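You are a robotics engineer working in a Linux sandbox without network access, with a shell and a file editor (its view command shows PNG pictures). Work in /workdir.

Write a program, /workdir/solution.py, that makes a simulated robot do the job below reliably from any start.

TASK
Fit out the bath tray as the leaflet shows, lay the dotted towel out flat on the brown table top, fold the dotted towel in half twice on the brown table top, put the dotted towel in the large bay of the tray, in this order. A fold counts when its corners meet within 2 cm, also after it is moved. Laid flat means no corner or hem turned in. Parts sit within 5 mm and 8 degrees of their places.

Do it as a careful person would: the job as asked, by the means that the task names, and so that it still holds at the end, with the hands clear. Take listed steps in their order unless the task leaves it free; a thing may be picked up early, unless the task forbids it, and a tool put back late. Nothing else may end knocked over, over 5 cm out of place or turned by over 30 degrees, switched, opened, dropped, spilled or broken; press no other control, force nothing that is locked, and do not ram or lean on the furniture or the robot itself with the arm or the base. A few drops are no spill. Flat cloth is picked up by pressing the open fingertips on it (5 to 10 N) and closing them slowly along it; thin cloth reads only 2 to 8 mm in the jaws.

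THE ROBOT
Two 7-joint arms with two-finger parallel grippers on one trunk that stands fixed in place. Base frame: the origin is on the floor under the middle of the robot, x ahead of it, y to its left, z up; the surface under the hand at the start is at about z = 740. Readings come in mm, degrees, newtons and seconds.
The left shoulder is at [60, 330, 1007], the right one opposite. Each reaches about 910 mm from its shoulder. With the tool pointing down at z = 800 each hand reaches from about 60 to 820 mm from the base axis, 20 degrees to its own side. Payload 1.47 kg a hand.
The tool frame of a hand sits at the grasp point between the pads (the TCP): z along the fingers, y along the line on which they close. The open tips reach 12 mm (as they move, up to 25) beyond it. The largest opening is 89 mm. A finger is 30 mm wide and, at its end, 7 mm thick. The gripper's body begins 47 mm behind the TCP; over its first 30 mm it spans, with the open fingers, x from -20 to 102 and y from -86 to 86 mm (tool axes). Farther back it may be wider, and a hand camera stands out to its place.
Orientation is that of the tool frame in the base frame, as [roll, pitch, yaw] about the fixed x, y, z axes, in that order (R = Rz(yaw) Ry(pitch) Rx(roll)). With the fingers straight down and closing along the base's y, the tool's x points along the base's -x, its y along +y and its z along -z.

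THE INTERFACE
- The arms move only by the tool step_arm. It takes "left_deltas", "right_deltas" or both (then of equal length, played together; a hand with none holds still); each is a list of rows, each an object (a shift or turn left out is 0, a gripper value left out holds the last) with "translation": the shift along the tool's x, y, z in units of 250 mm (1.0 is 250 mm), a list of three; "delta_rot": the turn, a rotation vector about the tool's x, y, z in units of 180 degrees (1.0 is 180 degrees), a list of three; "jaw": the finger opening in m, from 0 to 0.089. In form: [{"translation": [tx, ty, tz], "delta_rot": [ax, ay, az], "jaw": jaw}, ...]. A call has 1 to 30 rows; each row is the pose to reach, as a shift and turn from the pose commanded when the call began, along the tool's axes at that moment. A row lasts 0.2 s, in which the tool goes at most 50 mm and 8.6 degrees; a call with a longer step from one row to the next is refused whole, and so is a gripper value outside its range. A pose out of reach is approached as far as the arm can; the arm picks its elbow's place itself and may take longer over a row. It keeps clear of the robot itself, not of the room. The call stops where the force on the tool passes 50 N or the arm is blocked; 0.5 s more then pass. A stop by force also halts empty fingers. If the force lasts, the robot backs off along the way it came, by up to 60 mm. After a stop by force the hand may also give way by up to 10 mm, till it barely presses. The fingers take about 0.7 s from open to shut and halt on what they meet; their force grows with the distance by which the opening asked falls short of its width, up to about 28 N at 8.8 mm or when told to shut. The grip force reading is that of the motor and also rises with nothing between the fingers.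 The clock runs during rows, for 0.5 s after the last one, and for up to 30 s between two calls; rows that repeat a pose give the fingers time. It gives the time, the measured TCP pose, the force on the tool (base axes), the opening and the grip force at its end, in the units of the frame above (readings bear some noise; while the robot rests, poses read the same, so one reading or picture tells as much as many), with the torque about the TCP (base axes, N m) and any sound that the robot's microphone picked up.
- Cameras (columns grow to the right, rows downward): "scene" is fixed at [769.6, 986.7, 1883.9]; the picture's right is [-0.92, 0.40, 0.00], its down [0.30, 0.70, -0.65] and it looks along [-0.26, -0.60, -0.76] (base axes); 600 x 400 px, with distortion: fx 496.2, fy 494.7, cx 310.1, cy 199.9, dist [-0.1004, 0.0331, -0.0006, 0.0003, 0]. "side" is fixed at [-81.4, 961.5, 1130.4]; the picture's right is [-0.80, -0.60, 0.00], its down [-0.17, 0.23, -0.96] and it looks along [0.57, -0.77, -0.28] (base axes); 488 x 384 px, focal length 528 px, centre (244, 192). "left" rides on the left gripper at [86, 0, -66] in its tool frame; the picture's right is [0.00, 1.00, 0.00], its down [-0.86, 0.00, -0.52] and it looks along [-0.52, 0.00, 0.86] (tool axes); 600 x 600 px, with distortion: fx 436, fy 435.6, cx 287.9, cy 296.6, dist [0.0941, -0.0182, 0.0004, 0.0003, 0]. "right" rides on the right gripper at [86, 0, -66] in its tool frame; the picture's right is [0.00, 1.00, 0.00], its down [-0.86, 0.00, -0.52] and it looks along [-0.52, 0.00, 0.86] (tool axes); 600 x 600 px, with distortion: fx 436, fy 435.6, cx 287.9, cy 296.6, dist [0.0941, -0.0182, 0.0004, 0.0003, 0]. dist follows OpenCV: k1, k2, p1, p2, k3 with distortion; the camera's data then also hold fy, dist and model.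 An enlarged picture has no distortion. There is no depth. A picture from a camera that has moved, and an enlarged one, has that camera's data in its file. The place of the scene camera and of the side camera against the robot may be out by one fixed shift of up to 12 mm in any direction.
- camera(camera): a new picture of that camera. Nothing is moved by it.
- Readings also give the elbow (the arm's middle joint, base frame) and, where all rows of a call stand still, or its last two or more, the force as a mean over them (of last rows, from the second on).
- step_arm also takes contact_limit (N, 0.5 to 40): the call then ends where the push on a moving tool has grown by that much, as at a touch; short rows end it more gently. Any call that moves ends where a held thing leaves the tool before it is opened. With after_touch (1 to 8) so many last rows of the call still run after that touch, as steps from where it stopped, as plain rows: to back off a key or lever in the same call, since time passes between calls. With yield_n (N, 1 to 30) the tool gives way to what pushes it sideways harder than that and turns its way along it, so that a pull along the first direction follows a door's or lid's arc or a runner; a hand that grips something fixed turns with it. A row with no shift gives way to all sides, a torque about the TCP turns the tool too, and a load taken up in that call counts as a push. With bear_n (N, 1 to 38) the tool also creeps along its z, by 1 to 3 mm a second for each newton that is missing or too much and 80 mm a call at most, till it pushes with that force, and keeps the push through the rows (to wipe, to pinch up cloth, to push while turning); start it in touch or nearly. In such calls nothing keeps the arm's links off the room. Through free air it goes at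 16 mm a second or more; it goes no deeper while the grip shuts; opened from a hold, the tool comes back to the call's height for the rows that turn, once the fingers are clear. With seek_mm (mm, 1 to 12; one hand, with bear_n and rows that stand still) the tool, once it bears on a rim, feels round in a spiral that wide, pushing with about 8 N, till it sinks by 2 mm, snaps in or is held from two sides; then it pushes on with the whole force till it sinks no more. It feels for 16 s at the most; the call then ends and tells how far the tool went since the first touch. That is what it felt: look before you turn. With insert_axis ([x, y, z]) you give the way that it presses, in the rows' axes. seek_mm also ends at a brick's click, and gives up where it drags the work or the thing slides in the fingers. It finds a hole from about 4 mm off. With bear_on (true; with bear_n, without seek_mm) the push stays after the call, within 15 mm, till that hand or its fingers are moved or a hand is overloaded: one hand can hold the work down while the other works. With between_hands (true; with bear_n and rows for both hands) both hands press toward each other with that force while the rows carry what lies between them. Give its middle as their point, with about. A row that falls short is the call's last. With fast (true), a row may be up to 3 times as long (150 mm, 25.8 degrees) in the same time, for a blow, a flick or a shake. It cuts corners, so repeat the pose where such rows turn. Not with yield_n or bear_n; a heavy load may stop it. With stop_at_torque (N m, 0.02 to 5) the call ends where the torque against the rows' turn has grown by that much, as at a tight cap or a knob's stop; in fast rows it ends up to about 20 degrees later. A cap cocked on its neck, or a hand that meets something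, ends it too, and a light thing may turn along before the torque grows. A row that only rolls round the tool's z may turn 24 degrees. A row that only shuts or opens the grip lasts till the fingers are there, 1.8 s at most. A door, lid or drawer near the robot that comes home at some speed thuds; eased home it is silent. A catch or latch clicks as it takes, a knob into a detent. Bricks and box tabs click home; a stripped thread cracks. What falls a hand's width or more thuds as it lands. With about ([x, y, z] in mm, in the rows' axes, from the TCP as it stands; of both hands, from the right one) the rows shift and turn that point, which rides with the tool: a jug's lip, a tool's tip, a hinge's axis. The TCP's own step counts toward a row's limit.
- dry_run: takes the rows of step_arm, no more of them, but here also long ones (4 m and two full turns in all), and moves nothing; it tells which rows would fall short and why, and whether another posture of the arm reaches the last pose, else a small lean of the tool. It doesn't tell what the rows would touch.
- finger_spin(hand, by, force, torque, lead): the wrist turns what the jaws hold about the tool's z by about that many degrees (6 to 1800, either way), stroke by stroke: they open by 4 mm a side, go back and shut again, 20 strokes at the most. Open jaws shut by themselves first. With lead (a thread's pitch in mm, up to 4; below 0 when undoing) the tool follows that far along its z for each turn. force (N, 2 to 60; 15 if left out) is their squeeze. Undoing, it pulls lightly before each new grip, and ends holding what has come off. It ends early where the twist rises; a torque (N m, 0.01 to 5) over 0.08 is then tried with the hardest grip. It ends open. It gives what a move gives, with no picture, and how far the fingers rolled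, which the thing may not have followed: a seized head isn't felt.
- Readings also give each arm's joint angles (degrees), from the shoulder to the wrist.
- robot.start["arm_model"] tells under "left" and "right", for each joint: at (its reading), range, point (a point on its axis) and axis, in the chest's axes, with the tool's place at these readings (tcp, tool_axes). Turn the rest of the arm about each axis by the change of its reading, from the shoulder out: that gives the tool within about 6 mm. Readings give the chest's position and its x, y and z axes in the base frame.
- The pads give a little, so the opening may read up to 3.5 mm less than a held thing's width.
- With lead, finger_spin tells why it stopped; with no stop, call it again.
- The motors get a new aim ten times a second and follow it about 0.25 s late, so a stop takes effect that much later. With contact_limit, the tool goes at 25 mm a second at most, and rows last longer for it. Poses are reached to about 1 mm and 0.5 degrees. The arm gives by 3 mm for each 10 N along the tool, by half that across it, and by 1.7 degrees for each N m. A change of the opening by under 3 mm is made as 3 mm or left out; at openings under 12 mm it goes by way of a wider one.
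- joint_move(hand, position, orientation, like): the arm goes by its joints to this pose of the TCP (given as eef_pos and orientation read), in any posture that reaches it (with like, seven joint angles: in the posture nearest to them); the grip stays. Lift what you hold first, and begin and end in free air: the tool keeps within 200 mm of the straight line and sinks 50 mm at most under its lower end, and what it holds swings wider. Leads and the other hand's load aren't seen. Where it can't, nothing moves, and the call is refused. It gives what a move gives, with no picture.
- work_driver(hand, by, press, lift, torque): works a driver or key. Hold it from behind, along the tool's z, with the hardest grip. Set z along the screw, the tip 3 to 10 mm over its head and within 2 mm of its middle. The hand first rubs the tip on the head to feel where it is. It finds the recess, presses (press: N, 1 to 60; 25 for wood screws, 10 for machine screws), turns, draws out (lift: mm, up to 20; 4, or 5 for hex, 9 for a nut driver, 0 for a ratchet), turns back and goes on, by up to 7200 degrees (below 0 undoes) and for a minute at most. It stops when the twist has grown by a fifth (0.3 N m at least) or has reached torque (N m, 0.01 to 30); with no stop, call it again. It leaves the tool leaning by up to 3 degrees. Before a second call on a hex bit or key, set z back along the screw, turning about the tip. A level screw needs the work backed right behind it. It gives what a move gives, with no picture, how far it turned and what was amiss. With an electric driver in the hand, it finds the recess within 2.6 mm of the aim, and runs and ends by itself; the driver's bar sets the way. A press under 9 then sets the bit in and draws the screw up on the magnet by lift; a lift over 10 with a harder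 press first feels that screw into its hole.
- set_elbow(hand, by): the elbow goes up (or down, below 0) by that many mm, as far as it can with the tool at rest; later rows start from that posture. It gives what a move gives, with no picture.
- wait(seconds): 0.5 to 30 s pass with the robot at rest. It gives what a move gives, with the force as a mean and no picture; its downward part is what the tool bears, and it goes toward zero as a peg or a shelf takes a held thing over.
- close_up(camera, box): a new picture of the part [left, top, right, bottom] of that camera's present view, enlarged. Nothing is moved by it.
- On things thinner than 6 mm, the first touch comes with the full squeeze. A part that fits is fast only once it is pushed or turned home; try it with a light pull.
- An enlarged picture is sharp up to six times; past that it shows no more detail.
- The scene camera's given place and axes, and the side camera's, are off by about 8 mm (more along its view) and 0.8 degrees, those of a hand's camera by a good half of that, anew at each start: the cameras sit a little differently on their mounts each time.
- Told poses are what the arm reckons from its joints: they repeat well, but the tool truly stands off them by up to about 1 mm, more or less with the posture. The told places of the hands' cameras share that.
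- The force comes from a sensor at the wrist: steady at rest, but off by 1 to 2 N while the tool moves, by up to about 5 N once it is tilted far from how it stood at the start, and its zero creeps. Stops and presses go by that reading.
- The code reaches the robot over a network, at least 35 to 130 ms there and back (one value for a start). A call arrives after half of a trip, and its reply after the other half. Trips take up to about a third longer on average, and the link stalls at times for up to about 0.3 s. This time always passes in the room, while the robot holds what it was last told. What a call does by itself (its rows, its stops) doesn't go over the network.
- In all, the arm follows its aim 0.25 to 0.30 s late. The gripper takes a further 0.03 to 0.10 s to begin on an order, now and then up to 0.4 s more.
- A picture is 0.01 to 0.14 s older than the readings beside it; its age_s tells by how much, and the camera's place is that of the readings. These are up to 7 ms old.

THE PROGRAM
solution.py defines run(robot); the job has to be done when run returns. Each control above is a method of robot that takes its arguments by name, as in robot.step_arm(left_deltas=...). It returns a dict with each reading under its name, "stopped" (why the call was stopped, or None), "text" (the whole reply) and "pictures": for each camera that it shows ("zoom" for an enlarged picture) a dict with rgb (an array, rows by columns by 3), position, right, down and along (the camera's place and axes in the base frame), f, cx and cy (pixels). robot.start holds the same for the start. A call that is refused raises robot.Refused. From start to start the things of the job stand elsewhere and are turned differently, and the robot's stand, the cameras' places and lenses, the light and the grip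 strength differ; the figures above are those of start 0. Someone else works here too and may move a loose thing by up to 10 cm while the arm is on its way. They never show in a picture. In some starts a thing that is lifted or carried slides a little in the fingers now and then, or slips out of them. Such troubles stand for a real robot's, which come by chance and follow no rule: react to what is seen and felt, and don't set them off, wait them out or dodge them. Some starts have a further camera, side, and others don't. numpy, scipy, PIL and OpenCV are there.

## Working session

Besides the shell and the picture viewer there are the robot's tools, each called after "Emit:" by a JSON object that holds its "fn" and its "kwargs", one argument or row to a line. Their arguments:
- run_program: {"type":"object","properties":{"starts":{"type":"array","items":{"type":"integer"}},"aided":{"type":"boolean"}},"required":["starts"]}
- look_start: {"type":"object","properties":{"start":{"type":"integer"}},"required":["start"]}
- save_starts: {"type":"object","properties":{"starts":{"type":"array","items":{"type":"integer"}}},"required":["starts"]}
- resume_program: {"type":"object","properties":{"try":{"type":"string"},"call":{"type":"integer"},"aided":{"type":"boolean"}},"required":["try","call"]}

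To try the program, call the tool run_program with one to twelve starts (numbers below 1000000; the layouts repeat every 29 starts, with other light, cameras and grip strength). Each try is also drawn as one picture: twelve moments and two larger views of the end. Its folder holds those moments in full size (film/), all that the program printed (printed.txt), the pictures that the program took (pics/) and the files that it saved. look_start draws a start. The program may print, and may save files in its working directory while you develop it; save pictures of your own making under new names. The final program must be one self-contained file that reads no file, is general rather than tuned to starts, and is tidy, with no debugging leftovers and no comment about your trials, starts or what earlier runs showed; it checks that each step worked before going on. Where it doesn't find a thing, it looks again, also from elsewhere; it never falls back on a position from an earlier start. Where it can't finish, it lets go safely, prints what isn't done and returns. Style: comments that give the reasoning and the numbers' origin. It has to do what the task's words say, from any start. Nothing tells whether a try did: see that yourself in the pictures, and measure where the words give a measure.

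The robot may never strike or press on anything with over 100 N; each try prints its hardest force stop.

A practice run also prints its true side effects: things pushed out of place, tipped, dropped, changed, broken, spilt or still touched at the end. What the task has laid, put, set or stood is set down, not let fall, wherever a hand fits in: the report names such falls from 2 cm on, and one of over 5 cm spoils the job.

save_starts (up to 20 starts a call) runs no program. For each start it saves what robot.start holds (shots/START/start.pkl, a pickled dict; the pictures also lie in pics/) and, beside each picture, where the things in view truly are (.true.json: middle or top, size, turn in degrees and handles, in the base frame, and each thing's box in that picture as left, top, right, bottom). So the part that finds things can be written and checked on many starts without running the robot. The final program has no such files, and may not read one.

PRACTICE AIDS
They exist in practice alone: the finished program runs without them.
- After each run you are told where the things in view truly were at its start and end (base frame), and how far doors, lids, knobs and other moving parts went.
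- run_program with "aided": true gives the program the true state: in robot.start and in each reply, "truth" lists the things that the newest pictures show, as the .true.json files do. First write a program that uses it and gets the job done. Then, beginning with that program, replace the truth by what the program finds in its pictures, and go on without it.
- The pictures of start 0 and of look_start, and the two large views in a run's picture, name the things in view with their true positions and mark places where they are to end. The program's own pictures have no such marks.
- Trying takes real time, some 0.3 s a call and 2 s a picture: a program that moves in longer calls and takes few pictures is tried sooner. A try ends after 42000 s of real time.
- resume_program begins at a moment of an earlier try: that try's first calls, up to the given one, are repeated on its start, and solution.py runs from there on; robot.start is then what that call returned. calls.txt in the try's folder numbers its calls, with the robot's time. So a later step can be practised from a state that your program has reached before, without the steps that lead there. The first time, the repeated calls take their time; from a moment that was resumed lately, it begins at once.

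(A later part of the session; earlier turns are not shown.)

```bash
cd /workdir && cat src/i_fold.py
```

```text
# ---------------------------------------------------------------------------------------------
# Spreading, folding and stowing the towel
# ---------------------------------------------------------------------------------------------

# The ways of the folds. A row tells how far the jaws are from their last place and how high, at
# what angle the side hem then leaves them, and the share of the hand's lean toward the cloth.
# Any pull rolls the crease on for good, so the last rows follow the end of a sagging chain.
#
# In the first fold the towel is hung up and draped over the table's edge, its lower half is
# drawn out flat, and the hands come back over it.
DRAPE = np.array([(-60, 60, 30, 0.5), (-87, 190, 65, 0), (-97, 335, 90, 0), (-77, 255, 90, 0),
                  (103, 165, 110, 0), (208, 145, 115, 0), (150, 122, 95, 0), (95, 103, 75, 0),
                  (48, 75, 55, 0.3), (17, 38, 30, 0.7), (2, 9, 0, 1)])
# In the second, the strip is first turned square again; lifting its end then draws the other in.
ARC = np.array([(-182, 18, 10, 0.9), (-182, 140, 45, 0), (-182, 265, 80, 0), (-172, 175, 90, 0),
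                (-132, 148, 100, 0.3), (-70, 108, 115, 0), (-24, 48, 135, 0), (-9, 25, 160, -0.7),
                (-1, 9, 180, -1)])
INSET = 20              # from the table's edge to the hems that a fold lays down
TRAIL_ANGLES = (90, 100, 130, 165, 180)
HANDS = ('right', 'left')       # in the order of a frame's corners
INWARDS = toward([45, -45, 135, 225])

# Where the hands take a corner for the folds. Leaning along its own forearm would flip the right
# wrist over, and leaning straight back would bring the left one up against its shoulder.
NEAR_GRIPS = Tip(20 * LEFTWARD, AHEAD), Tip(-10 * LEFTWARD, INWARDS[1])
SIDE_GRIP = Tip(3 * AHEAD, LEFTWARD)


def trail(end, forward, drop, drag):
    """Points for the fingertips that lay down cloth which hangs `drop` below them.

    Its lower end lands while the hand is already moving on, so it trails and is not tucked under.
    """
    marks = ((drop + drag + 25, drop + 35), (0.8 * drop + 0.9 * drag, 0.8 * drop),
             (0.42 * drop + 0.6 * drag, 0.38 * drop), (30 + 0.2 * drag, 27), (0, 7))
    return [at_height(end - back * forward, TABLE + height) for back, height in marks]


def corner_way(hand, heading, points, edges, pitches=0):
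    """Poses through these points, from this heading on, with the tool's x along the edges.

    The fingers point as far down as they then can, but for their pitch toward the tool's y.
    """
    way = []
    for point, edge, (cos, sin) in zip(points, edges, toward(np.zeros(len(points)) + pitches)):
        down = unit(edge * edge[2] - UP)
        along = cos * down + sin * np.cross(down, edge)
        pose = pose_from(point, np.array([edge, np.cross(along, edge), along]).T, heading)
        heading = pose[3]
        way.append(tip_pose(hand, point, heading, pose[4:]))
    return way


def pad_edges(across, forward, angles, tilt=0.7):
    """How the pads' lower edge has to run for a held corner to stay smooth: at 45 to both hems.

    One hem goes `across` to the other hand; the other leaves at these angles from `forward`,
    downward at 90 and backward at 180. A shorter `forward` or a lesser tilt spares the wrist.
    """
    return unit([[*across - cos * forward, tilt * sin] for cos, sin in toward(angles)])


def held_way(grasp, across, forward, points, angles, leans):
    """Poses that carry a corner or the middle of a hem, leaning toward the cloth as it lay."""
    slant = abs(grasp.tip.inward @ across) > 0.5
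    edges = pad_edges(across, slant * forward, angles, slant * 0.7)
    edges *= np.sign(tool_axes(grasp.pose)[:2, 0] @ across)
    return corner_way(grasp.hand, grasp.pose[3], points, edges, -grasp.facing * leans)


def crease_pinch(corner):
    """At the strip's right end, just short of its crease, which stands up as a loop."""
    return Pinch('left', Tip(corner + (SHORT / 2 - 22) * AHEAD, LEFTWARD), 1, 2)


def by_hands(frame, wanted):
    """These corners of the frame, the near and then the far ones, each by the hand on its side."""
    for pair in sorted({k // 2 for k in wanted}):
        yield {HANDS[k % 2]: frame[k] for k in wanted if k // 2 == pair}


class Folder(ClothHands):
    """Each step looks first, does one thing, and gives the step that is to follow.

    The towel is laid out beside the tray with its long hems across. Both folds bring corners
    together at the table's near edge, where the hands can take them by their faces.
    """

    def __init__(self, cell):
        super().__init__(cell)
        self.shunned = []       # places where pinching has led nowhere
        self.kept = []          # pinches that were kept from one laying down to the next
        self.touch_ups = []     # what has been tried since the towel was last laid or folded
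        self.retry = None       # the step to go on with after a trouble
        self.refolds = 4        # how often a fold may still be undone for being askew
        self.corner = self.find_room()

    def tray_side(self):
        return self.cell.things[TRAY].skin[:, 1].max()

    def find_room(self):
        """Where the flat towel's far right corner had best be, for the hands to do both folds."""
        edge, points = self.cell.table_edge, self.cell.obstacles()
        tree = cKDTree(points[points[:, 2] < TABLE + 30, :2])

        def ease(y):
            right, left = map(Tip, grid([edge + INSET], (y, y + LONG)), INWARDS)
            grasps = [('right', right, NEAR_GRIPS[0], -1), ('left', left, NEAR_GRIPS[1], -1),
                      ('right', right, SIDE_GRIP, -1, 2)]
            strain = crease_pinch(np.array([edge - 30, y])).strain
            return sum(self.grasp_for(*each).lean for each in grasps) - 3 * strain - y / 15

        def room(corner):
            towel = corner + grid(np.linspace(-SHORT, 0, 30), np.linspace(0, LONG, 30))
            return min(corner[0] - SHORT - edge, tree.query(towel)[0].min() / 2 - 10, INSET + 5)

        # It may come to lie 20 farther right than meant; the table ends 800 left of the tray.
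        ys = self.tray_side() + np.arange(60, 360, 20)
        y = ys[1 + np.argmax(np.convolve([ease(y) for y in ys], (1, 1), 'valid'))]
        return max(grid(edge + SHORT + np.arange(0, 40, 3), [y]), key=room)

    # Spreading ---------------------------------------------------------------------------------

    def promise(self, pinch):
        tried = sum(norm(place - pinch.tip.place) < 55 for place in self.shunned)
        return pinch.tip.score - 0.4 * tried

    def merit(self, pair):
        """How much two pinches promise: most do two true corners with a long hem between them."""
        left, right = (self.cell.pose(pinch.hand) if pinch.hand in self.holds else pinch.pose
                       for pinch in pair)
        line = (left - right)[:2]
        swing = wrap(angle_of(line) - 90)
        if norm(line) < 170 or abs(swing) > 120:
            return -np.inf
        merit = min(norm(line), 300) / 600 - abs(swing) / 900 - 0.8 * (norm(line) > LONG + 10)
        for pinch in pair:
            if pinch.hand not in self.holds:
                tip, to_other = pinch.tip, -SIDE[pinch.hand] * unit(line)
                merit += self.promise(pinch)
                if tip.hems is not None:
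                    merit += (tip.hems @ to_other > 0.85) @ [0.5, -0.3]
                # Turning to the hang should not wind the cloth round.
                twist = wrap(angle_of(tip.inward) - angle_of(to_other))
                merit -= abs(pinch.pose[3] - 180 * SIDE[pinch.hand] - swing - twist) / 600
        return merit

    def choose(self, tips):
        """Pinches for the empty hands; a single one if no two hands can take it at once."""
        options = {}
        for hand in SIDE:
            pinches = (Pinch(hand, tip, facing) for tip in tips for facing in (1, -1))
            options[hand] = ([self.holds[hand]] if hand in self.holds
                             else list(filter(self.can_pinch, pinches)))
        best = max(itertools.product(*options.values()), key=self.merit, default=None)
        if best and self.merit(best) > -1:
            # The near one first: it can then lean out from under the other's forearm.
            return sorted((pinch for pinch in best if pinch.hand not in self.holds),
                          key=lambda pinch: pinch.pose[0])
        singles = options['left'] + options['right']
        if self.holds or not singles:
            raise Trouble('the towel offers no place to take it by')
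        return [max(singles, key=self.promise)]

    def stretch(self):
        """Hang the towel between the hands and part them till it is taut; gives the span."""
        cell = self.cell
        poses = {hand: cell.pose(hand) for hand in SIDE}
        left, right = (fingertips(pose) for pose in poses.values())
        apart, swing = norm((left - right)[:2]), wrap(angle_of(left - right) - 90)
        span = min(apart - 10, 330)
        start, top = (left + right) / 2, at_height(self.corner + [-260, LONG / 2], TABLE + 330)
        ways = {hand: [] for hand in SIDE}
        for share, rise in ((0, 0.25), (0.25, 0.65), (0.5, 0.9), (0.75, 1), (1, 1)):
            middle = start + (top - start) * [share, share, rise]
            half = toward(90 + (1 - share) * swing) * (apart + rise * (span - apart)) / 2
            for hand, pose in poses.items():
                heading = pose[3] + share * (180 * SIDE[hand] - pose[3])
                ways[hand].append(tip_pose(hand, middle + [*SIDE[hand] * half, 0], heading))
        self.carry(kept_apart(ways), 45)
        cell.glide({hand: shifted(way[-1], [0, SIDE[hand] * (440 - span) / 2, 0])
                    for hand, way in ways.items()}, step=5, contact_limit=2.5)
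        return norm(fingertips(cell.pose('left')) - fingertips(cell.pose('right')))

    def lay(self, span, drop, drag, facings=None):
        """Go from the hang down and ahead to where the far hem is to lie."""
        def ways(hand, shift):
            side = SIDE[hand]
            end = self.corner + shift + [-0.7 * BITE, 0.7 * BITE + span * (side > 0)]
            # Dragging draws the near hem out; the hands keep 180 from the robot's middle.
            points = trail(end, AHEAD, drop, min(drag, end[0] - drop - 205))
            for swing, lean in itertools.product((1, 0.6), (0, 12, 24)):    # away from the leaflet
                edges = np.eye(3)[[0] * len(points)]
                if facings:
                    edges = facings[hand] * pad_edges(-side * LEFTWARD, swing * AHEAD, TRAIL_ANGLES)
                way = corner_way(hand, 180 * side, points, edges)
                way[2:] = [tip_pose(hand, point, pose[3], pose[4:] + lean * AHEAD)
                           for point, pose in zip(points[2:], way[2:])]
                if self.is_clear(hand, way, 14):
                    yield way

        shifts = ([0, 0], [-8, 10], [10, -10], [-16, 25], [30, 0], [-30, 45], [-45, 70])
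        plans = ({hand: next(ways(hand, shift), None) for hand in SIDE} for shift in shifts)
        self.carry(self.first_clear(plan for plan in plans if all(plan.values())), 35)

    def lay_open(self, span):
        """Lay it by a diagonal or a short hem, so that its other two corners lie open.

        By a diagonal, the half that hung toward the robot ends on top. The hand whose long hem
        runs along that half keeps its hold, and the other is to take that hem's far end.
        """
        keeper, drop = 'right', LONG - 25
        if span > LONG - 50:
            keeper, drop = min(HANDS, key=lambda hand: self.holds[hand].long_side), 245
        self.lay(span - 10, drop, min(self.corner[0] - self.cell.table_edge - drop - 50, 30))
        pinch, freed = self.holds[keeper], [OTHER[keeper]]
        if pinch.tip.hems is None and span < 430 or self.kept.count(pinch) == 2:
            freed.append(keeper)
        self.kept.append(pinch)
        self.shunned = [self.cell.place(freed[0])[:2]]
        for hand in freed:
            self.let_go(hand, SIDE[hand] * LEFTWARD)

    def draw_out(self, hand):
        """Lift the towel with one hand, and lay it down at its full length along the table."""
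        cell = self.cell
        if self.holds.pop(OTHER[hand], None):
            cell.grip(OPEN, OTHER[hand])
        cell.park(OTHER[hand])
        pose, outward = cell.pose(hand), SIDE[hand] * LEFTWARD
        roll = np.clip(wrist_roll(hand, pose), -150, 150)

        def with_roll(point):
            heading = angle_of(point - shoulder(hand)) + SIDE[hand] * (180 + roll)
            return tip_pose(hand, point, heading)

        end = np.array([self.corner[0] - 190, self.tray_side() + 330]) + 235 * outward
        ways = self.first_clear({hand: list(map(with_roll, trail(end, outward, 390, drag)))}
                                for drag in (20, -50, -110))
        cell.travel(hand, with_roll(at_height(fingertips(pose), TABLE + 430)))
        self.carry(ways, 45)
        self.centre = end - 210 * outward
        self.let_go(hand, outward)

    def put_down(self):
        """Leave the towel to the hand that more surely has a corner."""
        self.draw_out(max(self.holds, key=lambda hand: self.holds[hand].tip.score))

    def spread(self, corners=()):
        """Take the towel by two points, or by these near corners, and lay it down anew."""
        tips = [Tip(corner.bite(max(corner.missing - 3, 0)), corner.inward) for corner in corners]
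        grasps = self.near_grasps(tips) if tips else ()
        if grasps and all(grasp.lean for grasp in grasps):
            self.take_by_faces(tips, grasps)
        else:
            pinches = self.choose(tips or self.overview().tips())
            self.shunned += [pinch.tip.place for pinch in pinches]
            self.take(*pinches)
        return self.shake_out()

    def shake_out(self):
        """Hang up what the hands have, and lay it down; their span tells which points it is."""
        cell = self.cell
        self.shunned, self.touch_ups = [], []
        self.centre = self.corner + [-SHORT / 2, LONG / 2]
        facings = {hand: pinch.long_side or np.sign(
            cell.axes(hand)[:, 0] @ (cell.place(OTHER[hand]) - cell.place(hand)))
            for hand, pinch in self.holds.items()}
        span = self.stretch() if len(self.holds) == 2 else 0
        # Between the jaws a short hem spans about 270, a long one 360 and a diagonal 440.
        if 320 < span < 400:
            self.lay(span - 1, SHORT - 0.7 * BITE, 100, facings)
            # If it does not lie flat now, one of these two was no true corner.
            self.shunned = [cell.place(hand)[:2] for hand in SIDE] * 3
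            for hand, side in SIDE.items():
                self.let_go(hand, unit(AHEAD + side * LEFTWARD))
            return self.smooth
        if span > 235:
            self.lay_open(span)
        else:
            self.put_down()
        return self.spread

    def smooth(self):
        """See to the corners and pull out wrinkles; fold the towel once it lies flat."""
< truncated lines 288-294 >
...in and all(done.count(k) < 2 for k in turned_in):
            done += turned_in
            for corners in by_hands(frame, turned_in):
                self.iron(corners, depth=np.clip(40 + 2 * max(
                    corner.missing for corner in corners.values()), 55, 95))
        elif turned_in or slacks[:2].max() > 18 or cloth.area < 0.95 * LONG * SHORT:
            # What strokes don't bring out is tucked under; taken by its near hem, it turns over.
            return self.spread(frame[:2])
        elif slacks[2:].max() > 10 and done.count('tug') < 3:
            done.append('tug')
            right, left = frame[:2] if slacks[2] > slacks[3] else frame[2:]
            # 10 mm past taut and back, so that the cloth does not snap back.
            pulls = np.outer(slacks[2:].max() + [10, 3], unit(left.place - right.place)) / 2
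            self.slide({'right': right, 'left': left}, {'right': -pulls, 'left': pulls})
        else:
            return self.fold(frame[:2])
        return self.smooth

    # Folding -----------------------------------------------------------------------------------

    def unrolled(self, frame, depth):
        """An overhanging hem droops and so seems short; the far side tells where it ends."""
        for near, far in zip(frame[:2], frame[2:]):
            if near.place[0] < self.cell.table_edge - 8:
                near.place[0] = min(near.place[0], far.place[0] - depth + 3)
                near.missing -= 6
        return frame

    def may_refold(self):
        self.refolds -= 1
        return self.refolds >= 0

    def is_askew(self, cloth, corner, excess, limit):
        """Tells if the layers' corners seem more than `limit` apart, while there are tries left.

        A short top layer shows as such; a long one adds half of its excess to the folded towel.
        """
        gap = max(norm(cloth.top_corner(corner) - corner.place) + 3, corner.missing + 4, 2 * excess)
        return gap > limit and corner.place[0] > self.cell.table_edge and self.may_refold()

    def near_grasps(self, corners):
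        """For the flat towel's near corners; sliding them out also squares them with the edge."""
        right, left = (corner.place for corner in corners)
        middle, grasps = max((right + left)[1] / 2, self.corner[1] + LONG / 2 - 20), []
        for hand, corner, inward, grip in zip(HANDS, corners, INWARDS, NEAR_GRIPS):
            place = np.array([corner.place[0], middle + SIDE[hand] * norm(left - right) / 2])
            scoop = self.grasp_for(hand, Tip(place, inward), grip, -1)
            near = scoop.lean and norm(scoop.corner.place - corner.place) < 130
            grasps.append(scoop if near else self.fitting(hand, corner, -1, 1))
        return grasps

    def clear_way(self, hand, ways):
        return self.first_clear({hand: way} for way in ways)[hand]

    def stray(self, hand, mate):
        """Look how far from its expected place the corner below this hand has come to lie."""
        return np.array([*Cloth(self.cell.look(hand), mate.place, 130).stray(mate), 0])

    def fold(self, corners):
        """Take the near corners, turn the far half under, and lay them on that half's corners."""
        places = grid([self.cell.table_edge + INSET], self.corner[1] + np.array([1, LONG - 1]))
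        mates = dict(zip(HANDS, map(Tip, places, INWARDS)))
        ahead, height, angles, shares = DRAPE.T

        def ways(grasp):
            # The rows are for jaws 16 from the hem; a deeper bite shrinks them about the crease.
            x, y = mates[grasp.hand].place + [SHORT / 2, grasp.jaws[1]]
            scale = (SHORT / 2 - grasp.jaws[0]) / (SHORT / 2 - 16)
            x = x + scale * (ahead + 16 - SHORT / 2)
            # The hands keep 185 from the robot's middle, and if need be lean off the leaflet.
            points = np.c_[np.maximum(x, 185), y + 0 * x, TABLE + LAYER + scale * height]
            for away, lean in itertools.product((0, 15, 30), (45, 30, 15, 0)):
                leans = np.maximum(lean * shares, away * (ahead > 100))
                yield held_way(grasp, -SIDE[grasp.hand] * LEFTWARD, AHEAD, points,
                               np.minimum(angles, 115 - away), leans)

        self.take_by_faces(corners, self.near_grasps(corners))
        way = {hand: self.clear_way(hand, ways(self.holds[hand])) for hand in HANDS}
        self.carry({hand: poses[:-3] for hand, poses in way.items()})
        self.centre = places.mean(0) + SHORT / 4 * AHEAD
        strays = {hand: self.stray(hand, mate) for hand, mate in mates.items()}
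        self.carry({hand: [shifted(pose, strays[hand]) for pose in poses[-3:]]
                    for hand, poses in way.items()}, 20)
        self.retry = self.fold_again
        self.withdraw({hand: -grasp.tip.inward for hand, grasp in self.holds.items()})
        return self.fold_again

    def fold_again(self):
        """Fold the strip's right end over: its corners in one hand, its crease in the other."""
        cell, top = self.cell, TABLE + 2 * LAYER
        cloth = self.overview(440, top)
        frame = self.unrolled(cloth.frame(), SHORT / 2)
        if misfit(frame, SHORT / 2, LONG) > 30 or any(
                self.is_askew(cloth, corner, side - SHORT / 2, 17)
                for corner, side in zip(frame[:2], sides(frame))):
            return self.unfold
        corner = Tip(frame[0].place, INWARDS[0])
        grasp = self.grasp_for('right', corner, SIDE_GRIP, -1, 2)
        self.take_by_faces([corner], [grasp], top)
        if cell.opening('right') < 1.95 and self.may_refold():      # a layer was missed
            return self.shake_out()
        self.take(crease_pinch(self.holds['right'].tip.place - SIDE_GRIP.place))
        right, left = (self.holds[hand] for hand in HANDS)
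        # The other end is drawn in as far as the tray allows, for the right hand has to get there.
        mate = Tip(np.array([cell.table_edge + INSET + 20, max(85, self.tray_side() + 235)]),
                   INWARDS[1])
        aside, height, angles, shares = ARC.T
        points = mate.place + SIDE_GRIP.place + np.outer(aside - right.jaws[1], LEFTWARD)
        points[:2, 1] += np.array([1, 0.5]) * (right.tip.bite(right.bite)[1] - 8 - points[0, 1])
        points = at_height(points, top + height)
        # The pinch has gathered some 8 mm of the hem between the hands, and holds it farther in.
        beside = points + np.c_[left.tip.place[0] - right.tip.place[0] - 8 + 0 * aside,
                                (left.jaws - right.jaws)[1] * toward(angles) * [1, -1]]
        rights = self.clear_way('right', (held_way(
            right, AHEAD, LEFTWARD, points, angles, lean * shares) for lean in (45, 35, 25, 15, 0)))
        leans = np.interp(angles, (90, 135), (0, -30))
        lefts = held_way(left, AHEAD, LEFTWARD, beside, angles, leans)
        # Leaning, the right wrist would meet the left forearm; so it waits till the left is done.
        ways = self.first_clear([{'right': [*rights[:-2], shifted(rights[-3], [8, 0, 0])],
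                                  'left': [*lefts[:-2], lefts[-1]]}])
        self.carry({hand: way[:-3] for hand, way in ways.items()})
        self.centre = mate.place + [SHORT / 4, -LONG / 4]
        stray = self.stray('right', mate)
        self.carry({hand: [shifted(pose, stray) for pose in way[-3:]]
                    for hand, way in ways.items()}, 20)
        self.retry = self.stow
        self.withdraw({'left': LEFTWARD})
        cell.park('left')
        self.carry({'right': [shifted(pose, stray) for pose in rights[-2:]]}, 20)
        self.withdraw({'right': LEFTWARD})
        cell.park('right')
        end = mate.place + stray[:2] + (SHORT / 2 - 30) * AHEAD
        self.iron({'left': Tip(end, -LEFTWARD)}, top + 2 * LAYER, left.bite + 28)
        return self.stow

    def unfold(self):
        """A pinch with both fingers on the cloth takes the top layer alone; the rest falls open.

        A strip is so taken by both ends of its upper hem, which may lay it flat at once.
        """
        cloth = self.overview(440)
        frame = cloth.frame()
        if misfit(frame, SHORT / 2, LONG) < 30:
            self.take(*self.choose([Tip(cloth.top_corner(corner) + 16 * corner.inward,
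                                        corner.inward, free=0) for corner in frame[:2]]))
            return self.shake_out()
        frame.sort(key=lambda corner: norm(cloth.top_corner(corner) - corner.place))
        pinches = [Pinch('right', Tip(corner.bite(depth), corner.inward, free=0), facing, 2)
                   for depth in (30, 60) for corner in frame for facing in (-1, 1)]
        self.take(next(filter(self.can_pinch, pinches), pinches[0]))
        return self.shake_out()

    # Stowing -----------------------------------------------------------------------------------

    def swivel(self, middle, goal, angle, top):
        """Press the open fingertips on the folded towel and turn it from this angle to along x."""
        cell = self.cell
        cell.park('left')
        start, end = (np.array([*place, top + tip_length(70), heading, 0, 0])
                      for place, heading in ((middle, angle - 90), (goal, -90)))
        cell.travel('right', shifted(start, 70 * UP), 70)
        press = (self.touch('right', start, 70, 25) - start)[:3] - 2.5 * UP
        start, end = shifted(start, press), shifted(end, press)
        moved = shifted(start, (end - start)[:3])
        self.first_clear([{'right': [start, moved, end]}], 70)
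        cell.move({'right': [start, start, moved, end, end, shifted(end, 20 * UP)]}, step=9)
        cell.move({'right': shifted(end, 100 * UP)})
        self.centre = goal

    def stow(self):
        """Turn the second fold's crease to the table's edge, take it there, and lay it in the bay.

        Held by the middle of that stiff edge the towel hangs flat, and as it is trailed in over
        the tray's near wall, its corners come last and cannot be tucked under. The hand turns
        right round on the way: with the same side up, the bends in taking and laying cancel out,
        while they would otherwise stagger the layers by 4 mm each.
        """
        cell, top = self.cell, TABLE + 4 * LAYER
        cloth = self.overview(340, top)
        frame = cloth.frame()
        crosswise = misfit(frame, SHORT / 2, LONG / 2) < 30
        if (self.is_askew(cloth, frame[1], sides(frame)[2] - LONG / 2, 19) if crosswise
                else misfit(self.unrolled(frame, LONG / 2), LONG / 2, SHORT / 2) > 30):
            return self.unfold
        places = np.array([corner.place for corner in frame])
        angle = angle_of(((-1, 1, -1, 1) if crosswise else (-1, -1, 1, 1)) @ places)
        if abs(angle) > 10:
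            goal = np.maximum(places.mean(0), (cell.table_edge + 125, self.tray_side() + 155))
            self.swivel(places.mean(0), goal, angle, top)
            return self.stow
        corner, crease = Tip(places[1], INWARDS[1]), Tip((places[0] - places[1]) / 2, toward(angle))
        cell.view_tray()
        grasp, tray = self.grasp_for('right', corner, crease, -1, 2), cell.things[TRAY]
        floor = tray.world(BAY_FLOOR)
        lift = [tip_pose('right', at_height(grasp.tip.bite(ahead), TABLE + height), grasp.pose[3],
                         share * grasp.lean * crease.inward)
                for ahead, height, share in ((55, 60, 0.5), (100, 150, 0), (150, 305, 0))]

        def way_in(lean):
            """A pause for it to hang still, then down outside of the wall and round its rim.

            A sharp bend at the jaws would stay, so a hand that cannot lean lets go higher up.
            """
            marks = (*[(-170, 300, 0)] * 6, (-170, 200, 0), (-85, 170, 0), (-10, 115, 0.3),
                     (40, 68, 0.7), (99 - grasp.jaws[0], 46 - 0.6 * lean, 1))
            way = [tip_pose('right', floor + tray.axes @ [ahead, 0, height], wrap(tray.yaw) - 270,
                            -share * lean * tray.axes[:2, 0]) for ahead, height, share in marks]
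            return {'right': [*way, backed_off(way[-1], 70)]}

        way = self.first_clear(map(way_in, (35, 25, 15, 0)), 26)['right']
        self.take_by_faces([corner], [grasp], top)
        self.carry({'right': lift + way[:-1]})
        self.centre, self.retry, self.touch_ups, self.holds = floor[:2], self.inspect, [], {}
        cell.grip(26, 'right')
        cell.move({'right': way[-1]}, step=12)
        return self.inspect

    def inspect(self):
        """The folded towel has to lie whole within the bay."""
        tray = self.cell.things[TRAY]
        floor = tray.world(BAY_FLOOR)
        top = floor[2] + 4 * LAYER
        cloth = self.overview(400, top)
        frame = cloth.frame()
        if (misfit(frame, LONG / 2, SHORT / 2) > 30
                or self.is_askew(cloth, frame[0], sides(frame)[0] - LONG / 2 - 3, 23)):
            return self.unfold
        beyond = abs(tray.local(at_height(cloth.outline, top)) - BAY_FLOOR)[:, :2] - BAY_SIZE / 2
        if beyond.max() < 4:
            return None
        self.slide({'right': Tip(self.centre - 34 * AHEAD, AHEAD)},
                   {'right': [floor[:2] - self.centre]}, top)
        return self.inspect

    def recover(self):
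        """Let go of what lies on the table, lay down what still hangs, and draw back."""
        cell = self.cell
        self.holds = {hand: pinch for hand, pinch in self.holds.items() if self.has_cloth(hand)}
        with contextlib.suppress(*TROUBLES):
            for hand in SIDE:
                if cell.place(hand)[2] < TABLE + 80:
                    self.holds.pop(hand, None)
                    cell.grip(max(cell.opening(hand), 30), hand)
                    back = backed_off(cell.pose(hand), 50)
                    cell.glide({hand: [back, lifted_to(back, TABLE + 150)]})
            if self.holds:
                self.put_down()
            for hand in SIDE:
                cell.park(hand)
        if not self.holds:
            with contextlib.suppress(Trouble):
                cell.straighten()

    def run(self):
        """Go from step to step; if one keeps leading nowhere, shake the towel out and begin anew.

        Tells if the towel is stowed. One pass takes some 15 steps, so there is room for five.
        """
        step, repeats = self.spread, 0
        self.recover()
        for _ in range(75):
            self.retry = step
            try:
                following = step()
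            except TROUBLES as trouble:
                print(f'Trying again: {trouble}.')
                following, repeats = self.retry, repeats + 3
                self.recover()
            if following is None:
                return True
            repeats = repeats + (step != self.smooth) if following == step else 0
            if repeats >= 10:
                following, repeats = self.spread if step == self.unfold else self.unfold, 0
            step = following
        self.recover()
        return False
```

Emit:
{"fn": "resume_program", "kwargs": {
  "try": "048_start304",
  "call": 382,
  "aided": true
}}

```text
start 304: the program ran to its end; ended at 848 s after 1 calls; force stops 0; side effects: none; picture: runs/049_start304/film.png
truly, at the start (base frame, mm): bottle stand middle [423.0, 249.0, 765.0], turned -146.0 degrees; small shampoo bottle middle [602.0, 292.0, 785.0], turned -131.0 degrees; small conditioner bottle middle [706.0, 352.0, 785.0], turned 52.0 degrees; small body wash bottle middle [535.0, 245.0, 785.0], turned 42.0 degrees; blue soap dish middle [464.0, 437.0, 765.0], turned -133.0 degrees; yuzu soap middle [547.0, 156.0, 753.0], turned 16.0 degrees; dotted towel middle [502.0, 14.0, 760.0], its own corners [[527.0, 22.0, 741.0], [618.0, -38.0, 748.0], [395.0, 24.0, 756.0], [334.0, 52.0, 741.0]], 24% lying open; brown table top top [640.0, -50.0, 740.0], turned -90.0 degrees; large bay of the tray top [475.0, -380.0, 746.0], turned -90.0 degrees; cypress bath tray middle [475.0, -350.0, 761.0], turned -90.0 degrees
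truly, at the end (base frame, mm): bottle stand middle [521.0, -242.0, 771.0], turned 90.0 degrees; small shampoo bottle middle [569.0, -243.0, 791.0], turned -140.0 degrees; small conditioner bottle middle [520.0, -243.0, 791.0], turned 40.0 degrees; small body wash bottle middle [474.0, -242.0, 791.0], turned 26.0 degrees; blue soap dish middle [396.0, -241.0, 771.0], turned -90.0 degrees; yuzu soap middle [397.0, -242.0, 801.0], turned -91.0 degrees; dotted towel middle [422.0, -25.0, 745.0], its own corners [[524.0, 55.0, 748.0], [512.0, 58.0, 754.0], [516.0, 52.0, 741.0], [519.0, 51.0, 742.0]], 26% lying open; brown table top top [640.0, -50.0, 740.0], turned -90.0 degrees; large bay of the tray top [475.0, -380.0, 746.0], turned -90.0 degrees; cypress bath tray middle [475.0, -350.0, 761.0], turned -90.0 degrees
EXC
```

```bash
cd /workdir && cat src/h_towel.py
```

```text
# ---------------------------------------------------------------------------------------------
# Handling cloth
# ---------------------------------------------------------------------------------------------

LAYER = 1.9             # the cloth's thickness, as the fingertips feel it
BITE = 36.0             # how far in from a corner the inner finger comes down
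SKEWS = (0, 10, -10, 20, -20)
AHEAD, LEFTWARD = np.eye(2)
SHUTTING = np.r_[np.linspace(OPEN, 0, 14), 0, 0]    # openings, one a row, that shut the jaws slowly

# Ways to get a finger under cloth: the hand's lean, by how much a hem overhangs the table, and
# how deep the finger goes. The lesser ones are for a table close to the robot.
SCOOPS = ((45, 38, 41), (35, 30, 30), (25, 23, 20))


def fingertips(pose):
    """The middle of the shut fingers' ends (30 by 14), at the height of their lowest edge."""
    axes = tool_axes(pose)
    return pose[:3] + axes[:, 2] * tip_length(0) - UP * (abs(axes[2, :2]) @ [15, 7])


def tip_pose(hand, point, heading, lean=(0, 0), kept=np.zeros(2)):
    """The pose with the shut fingertips at this point, turned and leant as the arm needs it.

    Its lean in the direction `kept` is not lessened for that.
    """
    pose = off_the_stops(hand, np.array([*point, heading, *lean], float))
    outward = unit(pose[:2] - shoulder(hand)[:2])
    for _ in range(40):
        pose[:3] += point - fingertips(pose)
        spare = spare_reach(hand, pose)
        if 7 < spare < 500:
            break
        change = outward * np.sign(100 - spare)
        pose[4:] += unit(change - min(change @ kept, 0) * kept)
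    return pose


def pad_end(pose, opening, side):
    """The lower edge of the pad that stands to this side."""
    axes = tool_axes(pose)
    return pose[:3] + axes @ [0, np.sign(axes[:2, 1] @ side) * opening / 2, tip_length(opening)]


def with_pad_at(point, attitude, opening, side):
    """The pose with this heading and lean that has that edge at the point."""
    pose = np.array([*point, *attitude], float)
    return shifted(pose, point - pad_end(pose, opening, side))


def arms_meet(poses, margin=0):
    """Seen from above, a wrist has to stay 130 from the other forearm, and the hands 8 apart."""
    wrists = {hand: (pose[:3] - 247 * tool_axes(pose)[:, 2])[:2] for hand, pose in poses.items()}
    arms = min(norm(np.linspace(wrists[hand], shoulder(hand)[:2]) - wrists[OTHER[hand]]).min()
               for hand in SIDE)
    hands = clearance(poses['left'], 30, np.vstack(hand_parts(poses['right'], 30)), floor=False)
    return min(arms - 130, hands - 8) < margin


def lean_apart(poses, hands):
    """Lean these hands to their own sides, about their fingertips, till the arms are clear."""
    poses = dict(poses)
    for hand in list(hands) * 14:
        pose = poses[hand]
        if -SIDE[hand] * pose[5] > 34 or not arms_meet(poses):
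            break
        poses[hand] = tip_pose(hand, fingertips(pose), pose[3], pose[4:] - [0, 3 * SIDE[hand]])
    return poses


def kept_apart(ways):
    """The same ways, with the hands leaning apart wherever two come close."""
    if len(ways) == 1:
        return ways
    stages = [lean_apart(zip(ways, poses), SIDE) for poses in zip(*ways.values())]
    return {hand: [stage[hand] for stage in stages] for hand in ways}


class Pinch:
    """A hand's way to take cloth, with the jaws closing along the tip's inward way.

    The inner finger comes down `bite` in from the edge and stays, while the outer one sweeps
    the edge up to it. `facing` is the side to which the hand's camera looks.
    """

    lean = 0

    def __init__(self, hand, tip, facing, layers=1):
        self.hand, self.tip, self.facing, self.layers = hand, tip, facing, layers
        self.bite = BITE + 8 * (layers - 1)     # the outer layers have farther to go round
        self.opening, self.jaws = self.bite + 10, self.bite * tip.inward
        shut, wide = at_height([tip.bite(self.bite), tip.bite(self.bite / 2 - 5)], TABLE)
        heading = in_range(hand, [*wide, angle_of(tip.inward) + 90 * facing, 0, 0])[3]
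        self.hover = tip_pose(hand, wide + 140 * UP, heading)
        self.inward, lean = toward(self.hover[3] - 90 * facing), 0
        for point, opening in ((shut, 0), (wide, self.opening)):
            straddle = self.straddle(layers * LAYER - 1, opening)
            lean = tip_pose(hand, point, heading, lean + straddle, self.inward)[4:] - straddle
        self.pose = tip_pose(hand, wide, heading, lean, self.inward)
        self.strain = norm(self.pose[4:])
        # Lifting straight up would drag the towel along.
        self.lifted = tip_pose(hand, shut + [*12 * self.inward, 24], heading)
        # On which side of the jaws, along the tool's x, a true corner's long hem comes out.
        self.long_side = 0 if tip.hems is None else -np.sign(toward(self.pose[3]) @ tip.hems[0])

    def straddle(self, step, opening):
        """The lean that has the outer finger on the table and the inner one a step higher."""
        return np.degrees(step / (max(opening, 0.3 * self.opening) + 7)) * self.inward


class Scoop:
    """A hand's way to take cloth by its faces, where it hangs over the table's edge.

    The hand leans inward. Its lower finger goes down past the hem, in under it and up, and
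    stays there while the upper one shuts. Unlike a pinch, this puts no lasting bend in the cloth
    and cannot miss a layer. The grip is a tip on a hem, with its place given from the corner.
    """

    long_side = 0

    def __init__(self, hand, corner, grip, facing, layers, edge, lean, depth):
        self.hand, self.corner, self.facing, self.lean = hand, corner, facing, lean
        self.rest = grip, facing, layers, edge, lean, depth
        self.tip, inward = grip.moved(corner.place), grip.inward
        tip, sideways = self.tip, grip.is_sideways
        # The pad, 30 wide, keeps 5 from the table. Its face must not push the hem away, and a
        # side hem droops by 17 across it.
        room = min(edge - 5 - 15 * abs(inward[1]) - tip.place[0], 6 + 8 * layers)
        under = min(np.inf if sideways else room / inward[0],
                    (depth - 17 * sideways) * np.tan(np.radians(lean)) - 3)
        self.bite = under + 3.5
        # Where the jaws leave the cloth, from the corner; shutting on a hem draws it in a little.
        self.jaws = grip.bite(self.bite + 4 * layers * (abs(inward).max() > 0.9))
        heading = in_range(hand, [*tip.place, TABLE, angle_of(inward) + 90 * facing, 0, 0])[3]
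        marks = [(-8, 70, OPEN), (-8, -0.4 * depth, OPEN), (under, -depth, OPEN), (under, 0, OPEN)]
        marks += [(self.bite, 5, opening) for opening in (OPEN, *SHUTTING[:-1])]
        poses = [with_pad_at(at_height(tip.bite(along), TABLE + height), [heading, *lean * inward],
                             opening, -inward) for along, height, opening in marks]
        self.way, self.shutting, self.pose = poses[:5], poses[4:], poses[-1]
        # From there a side hem is neither behind a finger nor out of the picture.
        self.hover = shifted(poses[0], sideways * np.array([55, -45, 0]))

    def at(self, corner):
        return Scoop(self.hand, corner, *self.rest)


class ClothHands:
    """Looks at the towel, takes it, carries it and lets go of it."""

    def __init__(self, cell):
        self.cell = cell
        self.centre = None      # about where the towel is
        self.holds = {}         # by hand: the pinch with which it has the towel

    # Looking -----------------------------------------------------------------------------------

    def find(self):
        cell = self.cell
        for lookouts in (LOOKOUTS, MORE_LOOKOUTS):
            if len(cell.heap) == 0:
                cell.note_heap([view for hand in SIDE for view in cell.scan(hand, lookouts)])
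        if len(cell.heap) == 0:
            raise Trouble('the towel was not found')
        self.centre, cell.heap = np.median(cell.heap, 0)[:2], np.empty((0, 3))

    def overview(self, height=520, top=TABLE + LAYER):
        """See the whole towel from above, with a hand that holds nothing."""
        cell = self.cell
        if self.centre is None:
            self.find()
        far_right = self.centre[1] < max(-180, cell.things[TRAY].centre[1] + 143)
        hand = 'right' if 'left' in self.holds or far_right and not self.holds else 'left'
        if OTHER[hand] not in self.holds:
            cell.park(OTHER[hand])
        for _ in range(3):
            # Aimed short of the middle, as the fingers fill the picture's lowest third.
            point = at_height(self.centre - 0.22 * height * AHEAD, TABLE)
            view = cell.look_at(hand, point, height, 180, 10)
            cloth = Cloth(view, self.centre, 330, top + 1, cell.hand_parts(OTHER[hand]))
            if cloth.area < 5000:
                self.centre = None
                raise Trouble('the towel is no longer where it was')
            last, self.centre = self.centre, cloth.box().mean(0)
            if self.holds or not cloth.cut.any() or norm(self.centre - last) < 15:
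                break
        return cloth

    def look_closely(self, grasp):
        """Go over the place with open jaws and look again."""
        cell, hand = self.cell, grasp.hand
        self.make_room(hand, grasp.pose, grasp.hover)
        cell.travel(hand, grasp.hover, OPEN)
        return Cloth(cell.look(hand), grasp.tip.bite(20), 110, covers=cell.hand_parts(OTHER[hand]))

    def aim(self, pinch, leeway):
        """The pinch as a close look has it; a single corner or a side hem is measured anew."""
        hand, tip, cloth = pinch.hand, pinch.tip, self.look_closely(pinch)
        if pinch.layers > 1 and tip.is_sideways:
            nearest = max(tip.place[0] - 55, self.cell.table_edge + 25)
            return self.fitting(hand, cloth.onto_side(tip, nearest), pinch.facing, 2)
        for seen in cloth.tips() if pinch.layers == 1 and tip.free else ():
            shift = norm(seen.place - tip.place)
            if shift < leeway and seen.inward @ tip.inward > 0.6:
                aimed = Pinch(hand, seen, pinch.facing)
                better = seen.hems is not None or tip.hems is None or shift > 10
                return aimed if better and self.can_pinch(aimed) else pinch
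        if not cloth.is_at(tip.bite(pinch.bite)):
            raise Trouble('the towel has moved')
        return pinch

    # Taking and letting go ---------------------------------------------------------------------

    def is_clear(self, hand, way, opening):
        points = self.cell.obstacles()
        return (all(reachable(hand, pose) for pose in way)
                and all(clearance(pose, opening, points) > 2 for pose in way[::-1]))

    def first_clear(self, plans, opening=10):
        for ways in map(kept_apart, plans):
            if all(self.is_clear(hand, way, opening) for hand, way in ways.items()):
                return ways
        raise Trouble('there is no room to lay the towel')

    def can_pinch(self, pinch, margin=0):
        """Leant by more than 10 degrees, a pad's far end stands 5 mm off the cloth."""
        opening = pinch.opening + 2 * (pinch.layers - 1 + margin)
        return (pinch.strain + margin < 10.5 and pinch.pose[0] > self.cell.table_edge
                and self.is_clear(pinch.hand, [pinch.hover, pinch.pose], opening))

    def fitting(self, hand, tip, facing, layers, margin=0):
        """The pinch at this tip, a little askew if there is no room for it otherwise."""
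        tips = [Tip(tip.place, toward(angle_of(tip.inward) + skew)) for skew in SKEWS]
        pinches = [Pinch(hand, each, facing, layers) for each in tips]
        return next((pinch for pinch in pinches if self.can_pinch(pinch, margin)), pinches[0])

    def make_room(self, hand, *way):
        """Get the other hand out of the way of these poses: it parks, or leans if it has cloth."""
        cell, other = self.cell, OTHER[hand]
        for pose in way:
            poses = {hand: pose, other: cell.pose(other)}
            if other in self.holds and arms_meet(poses):
                leant = lean_apart(poses, [other])[other]
                cell.move(self.first_clear({other: [shifted(leant, rise * UP)]}
                                           for rise in (0, 20, 40)))
            elif other not in self.holds and arms_meet(poses, 35):
                cell.park(other)

    def touch(self, hand, pose, opening, height):
        """Feel down toward a pose from that far above; gives it as it is at the first touch."""
        cell = self.cell
        cell.move({hand: shifted(pose, height * UP)}, opening=opening)
        cell.glide({hand: shifted(pose, -5 * UP)}, step=4, contact_limit=3)
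        return lifted_to(pose, cell.place(hand)[2] + 0.3 * max(cell.force(hand)[2], 0))

    def close_on(self, pinch):
        """Press the open fingertips down, shut them slowly and lift what they have."""
        cell, hand, widest = self.cell, pinch.hand, pinch.opening
        self.make_room(hand, pinch.pose, pinch.lifted)
        pose = self.touch(hand, pinch.pose, widest, 20 if pinch.tip.score > 0.6 else 45)
        anchor = pad_end(pose, widest, pinch.inward)
        gap = np.clip(pad_end(pose, widest, -pinch.inward)[2] - TABLE - 1, 0, 9) * pinch.tip.free

        def standing(opening):
            leant = pose + [0, 0, 0, 0, *pinch.straddle(gap, opening)]
            return shifted(leant, anchor - pad_end(leant, opening, pinch.inward))

        if gap > LAYER:
            anchor = pad_end(self.touch(hand, standing(widest), widest, 6), widest, pinch.inward)
        openings = np.r_[widest, np.linspace(widest, 0, int(widest / 6) + 2), 0, 0]
        # Arm and pads give 0.45 mm a newton, so 3.5 mm past the first touch press with 8 N. The
        # fingers are a row late, and a row that moved them alone would wait for them.
        path = [shifted(standing(opening), (0.4 * (row % 2) - 3.7) * UP)
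                for row, opening in enumerate([widest, *openings[:-1]])]
        cell.play({hand: path}, openings)
        cell.glide({hand: pinch.lifted}, step=15)
        if self.has_cloth(hand):
            self.holds[hand] = pinch

    def has_cloth(self, hand):
        return 0.7 < self.cell.opening(hand) < 22

    def take(self, *pinches):
        """Pinch with one hand after the other; one that misses looks and tries again."""
        if not all(map(self.can_pinch, pinches)):
            raise Trouble('the hands cannot take the towel where it lies')
        for pinch in pinches:
            for leeway in (25, 50, 50):
                if pinch.hand not in self.holds:
                    self.close_on(self.aim(pinch, leeway))
            if pinch.hand not in self.holds:
                raise Trouble(f'the {pinch.hand} hand does not get hold of the towel')

    def grasp_for(self, hand, corner, grip, facing, layers=1):
        """The best scoop that has room once the corner is slid out, else a pinch where it lies."""
        edge, points = self.cell.table_edge, np.vstack([self.cell.obstacles(), PLATE])
        for lean, overhang, depth in SCOOPS:
            # Staggered layers need a deeper bite. But from 30 on a hem may droop straight down;
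            # only a crease is stiffer. A finger that comes from the side needs 25 of room.
            overhang = 28 if grip.is_sideways else min(overhang, 15 + 9 * layers)
            scoop = Scoop(hand, corner.moved([edge - overhang - corner.place[0], 0]), grip, facing,
                          layers, edge, lean, depth)
            if scoop.bite > 9 and all(
                    reachable(hand, pose) and clearance(pose, OPEN, points, floor=False) > 2
                    for pose in (scoop.hover, *scoop.way)):
                return scoop
        return self.fitting(hand, grip.moved(corner.place), facing, layers)

    def take_by_faces(self, corners, grasps, top=TABLE + LAYER):
        """Slide these corners out to where their scoops want them and take them; pinch the rest."""
        cell, edge = self.cell, self.cell.table_edge
        presses, shifts, scoops = {}, {}, {}
        for corner, grasp in zip(corners, grasps):
            if grasp.lean:
                # The fingers press 17 from the table's edge at the least; the cloth lags by 3.
                # Slid by one end, a strip turns, and its corner goes a tenth farther than they do.
                shift = (grasp.corner.place - corner.place) * (1 - 0.1 * grasp.tip.is_sideways)
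                press = edge + 17 - min(shift[0], 0), grasp.tip.bite(40)[1] - shift[1]
                presses[grasp.hand] = Tip(np.array(press), grasp.tip.inward)
                shifts[grasp.hand], scoops[grasp.hand] = [shift + 3 * unit(shift)], grasp
        if scoops:
            if norm(list(shifts.values())).max() > 8:
                self.slide(presses, shifts, top, 0)
            for hand, scoop in scoops.items():
                scoops[hand] = scoop.at(self.look_closely(scoop).onto_side(scoop.corner, edge + 5))
            cell.move({hand: scoop.way for hand, scoop in scoops.items()}, step=14)
            cell.play({hand: each.shutting for hand, each in scoops.items()}, SHUTTING)
            self.holds.update(scoops)
            if not all(map(self.has_cloth, scoops)):
                raise Trouble('the towel was not caught at the edge of the table')
        self.take(*(grasp for grasp in grasps if not grasp.lean))

    def carry(self, ways, step=30):
        self.cell.move(ways, step=step)
        if not all(map(self.has_cloth, self.holds)):
            raise Trouble('the towel slipped out')

    def let_go(self, hand, outward):
        """Open, and lay the end that stood in the jaws over outward, as the cloth keeps a bend.

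        The inner finger stays at first, then swings round the bend so as not to drag, and pats
        the end down.
        """
        cell, pose = self.cell, self.cell.pose(hand)
        root = at_height(fingertips(pose), TABLE)
        openings = np.array([10, 20, 30, 30])
        marks = [(0, 7), *zip(openings / 2, [8] * 4), (15, 18), (29, 18), (37, 10), (39, 0)]
        points = [root + [*out * outward, rise] for out, rise in marks]
        # Close to the leaflet the hand leans away from it, and at worst leaves the swing out.
        way = self.first_clear(({hand: [tip_pose(hand, point, pose[3], (lean, 0))
                                        for point in points[:count]]}
                                for count in (9, 6) for lean in (0, 10, 20, 30)),
                               30)[hand]
        self.make_room(hand, way[0])
        if norm(pose - way[0]) > 4:
            cell.glide({hand: way[0]})
        cell.play({hand: way[1:5]}, openings)
        self.holds.pop(hand, None)
        if way[6:]:
            cell.glide({hand: way[5:]}, step=6, contact_limit=5)
        cell.move({hand: [backed_off(cell.pose(hand), 40), backed_off(way[3], 100)]})

    def withdraw(self, outwards):
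        """Open, and draw these hands' outer fingers out level from under the cloth."""
        cell, anchors = self.cell, {}
        for hand, outward in outwards.items():
            anchors[hand] = pad_end(cell.pose(hand), 0, outward)
            self.holds.pop(hand, None)

        def path(hand, marks):
            return [with_pad_at(anchors[hand] + [*out * outwards[hand], 0], cell.pose(hand)[3:],
                                opening, outwards[hand]) for opening, out in marks]

        # The poses allow for the fingers being a row late.
        marks = ((0, 0), (12, 0), (12, 0), (24, 0), (24, 0), (24, 0), (24, 0),
                 (24, 8), (34, 16), (44, 24), (44, 32), (44, 32))
        openings = [opening for opening, _ in (*marks[1:], marks[-1])]
        cell.play({hand: path(hand, marks) for hand in outwards}, openings)
        cell.glide({hand: [tip_pose(hand, anchors[hand] + [*30 * outward, rise], cell.pose(hand)[3],
                                    cell.pose(hand)[4:]) for rise in (30, 110)]
                    for hand, outward in outwards.items()}, step=25)

    # Smoothing ---------------------------------------------------------------------------------

    def iron(self, edges, top=TABLE + LAYER, depth=55):
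        """Flatten what is curled or turned over at these hands' edges, whose top is that high.

        It is a pinch played backward: the inner finger holds the cloth down `depth` in, while
        the outer one skims outward, rising a little to lift a hook over, and pats the very edge.
        """
        cell = self.cell
        ahead = np.r_[depth - 20, depth - 20, np.linspace(depth - 20, 2, int(depth / 8)), 2, 2, 2]
        openings = depth - 7 - ahead        # the finger's end is 7 thick
        heights = np.interp(ahead, (2, 11, 23, 40), (2, 5, 3.5, 3))
        heights[-2:] = -4

        def way(hand, edge, facing, tilt):
            pin = at_height(edge.bite(depth), top - 2.5)
            heading = in_range(hand, [*pin, angle_of(edge.inward) + 90 * facing, 0, 0])[3]
            upright = tip_pose(hand, at_height(edge.bite(depth / 2), top), heading,
                               tilt * toward(heading))
            poses = []
            for opening, height in zip(np.r_[openings[0], openings[:-1]], np.r_[3, heights[:-1]]):
                lean = min((height + 1) / (opening + 7), 0.14)
                pose = upright.copy()
                pose[4:] -= (np.degrees(lean) + upright[4:] @ edge.inward) * edge.inward
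                lift = 7 * max(lean, 0) + 15 * abs(tool_axes(pose)[2, 0])
                poses.append(shifted(pose, pin + lift * UP - pad_end(pose, opening, edge.inward)))
            return [shifted(poses[0], 7 * UP), *poses, shifted(poses[-1], 15 * UP)]

        ways = {}
        for skew, (hand, edge) in itertools.product(SKEWS, edges.items()):
            if hand in ways:
                continue
            edge = Tip(edge.place, toward(angle_of(edge.inward) + skew))
            options = [way(hand, edge, facing, tilt) for tilt in (0, 8, -8) for facing in (1, -1)]
            heading = cell.pose(hand)[3]
            for each in sorted(options, key=lambda way: 20 * norm(way[-1][4:])
                               + abs(way[0][3] - heading)):
                if self.is_clear(hand, [each[0], each[-2]], depth - 9):
                    ways.setdefault(hand, each)
        together = len(ways) == 2 and not arms_meet({hand: way[0] for hand, way in ways.items()})
        for group in [ways] if together else [{hand: ways[hand]} for hand in ways]:
            for hand, poses in group.items():
                self.make_room(hand, poses[0])
                cell.travel(hand, shifted(poses[0], 45 * UP), openings[0])
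            cell.move({hand: poses[0] for hand, poses in group.items()}, step=25)
            cell.play(group, np.r_[openings[0], openings, openings[-1]])
            cell.move({hand: shifted(poses[-1], 80 * UP) for hand, poses in group.items()})

    def point_at(self, hand, corner, top, depth):
        """Bring the shut fingers over the cloth inside a corner; gives the pose that is on it."""
        cell, point = self.cell, at_height(corner.bite(depth), top)
        for spin, lean in itertools.product((90, 135, 45, 0), (0, 12, 24)):
            headings = [in_range(hand, [*point, heading, 0, 0])[3]
                        for heading in angle_of(corner.inward) + spin + np.array([0, 180])]
            for heading in sorted(headings, key=lambda heading: abs(heading - cell.pose(hand)[3])):
                pose = tip_pose(hand, point, heading, -lean * corner.inward)
                if self.is_clear(hand, [pose], 25):
                    self.make_room(hand, pose, shifted(pose, 100 * UP))
                    cell.travel(hand, shifted(pose, 60 * UP), 0)
                    return pose
        raise Trouble(f'the {hand} hand cannot get at a corner')

    def slide(self, corners, shifts, top=TABLE + LAYER, depth=34):
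        """Press these hands' fingertips on inside corners, and take the cloth through shifts."""
        cell, ways = self.cell, {}
        for hand, corner in corners.items():
            pose = self.touch(hand, self.point_at(hand, corner, top - 2, depth), 0, 18)
            marks = np.repeat([(0, 0), *shifts[hand]], 2, 0)    # 2 mm past the touch are 4 N
            ways[hand] = [shifted(pose, [*shift, -2]) for shift in marks]
            ways[hand].append(shifted(ways[hand][-1], 16 * UP))
        cell.move(ways, step=9)
        cell.move({hand: shifted(way[-1], 75 * UP) for hand, way in ways.items()})
```

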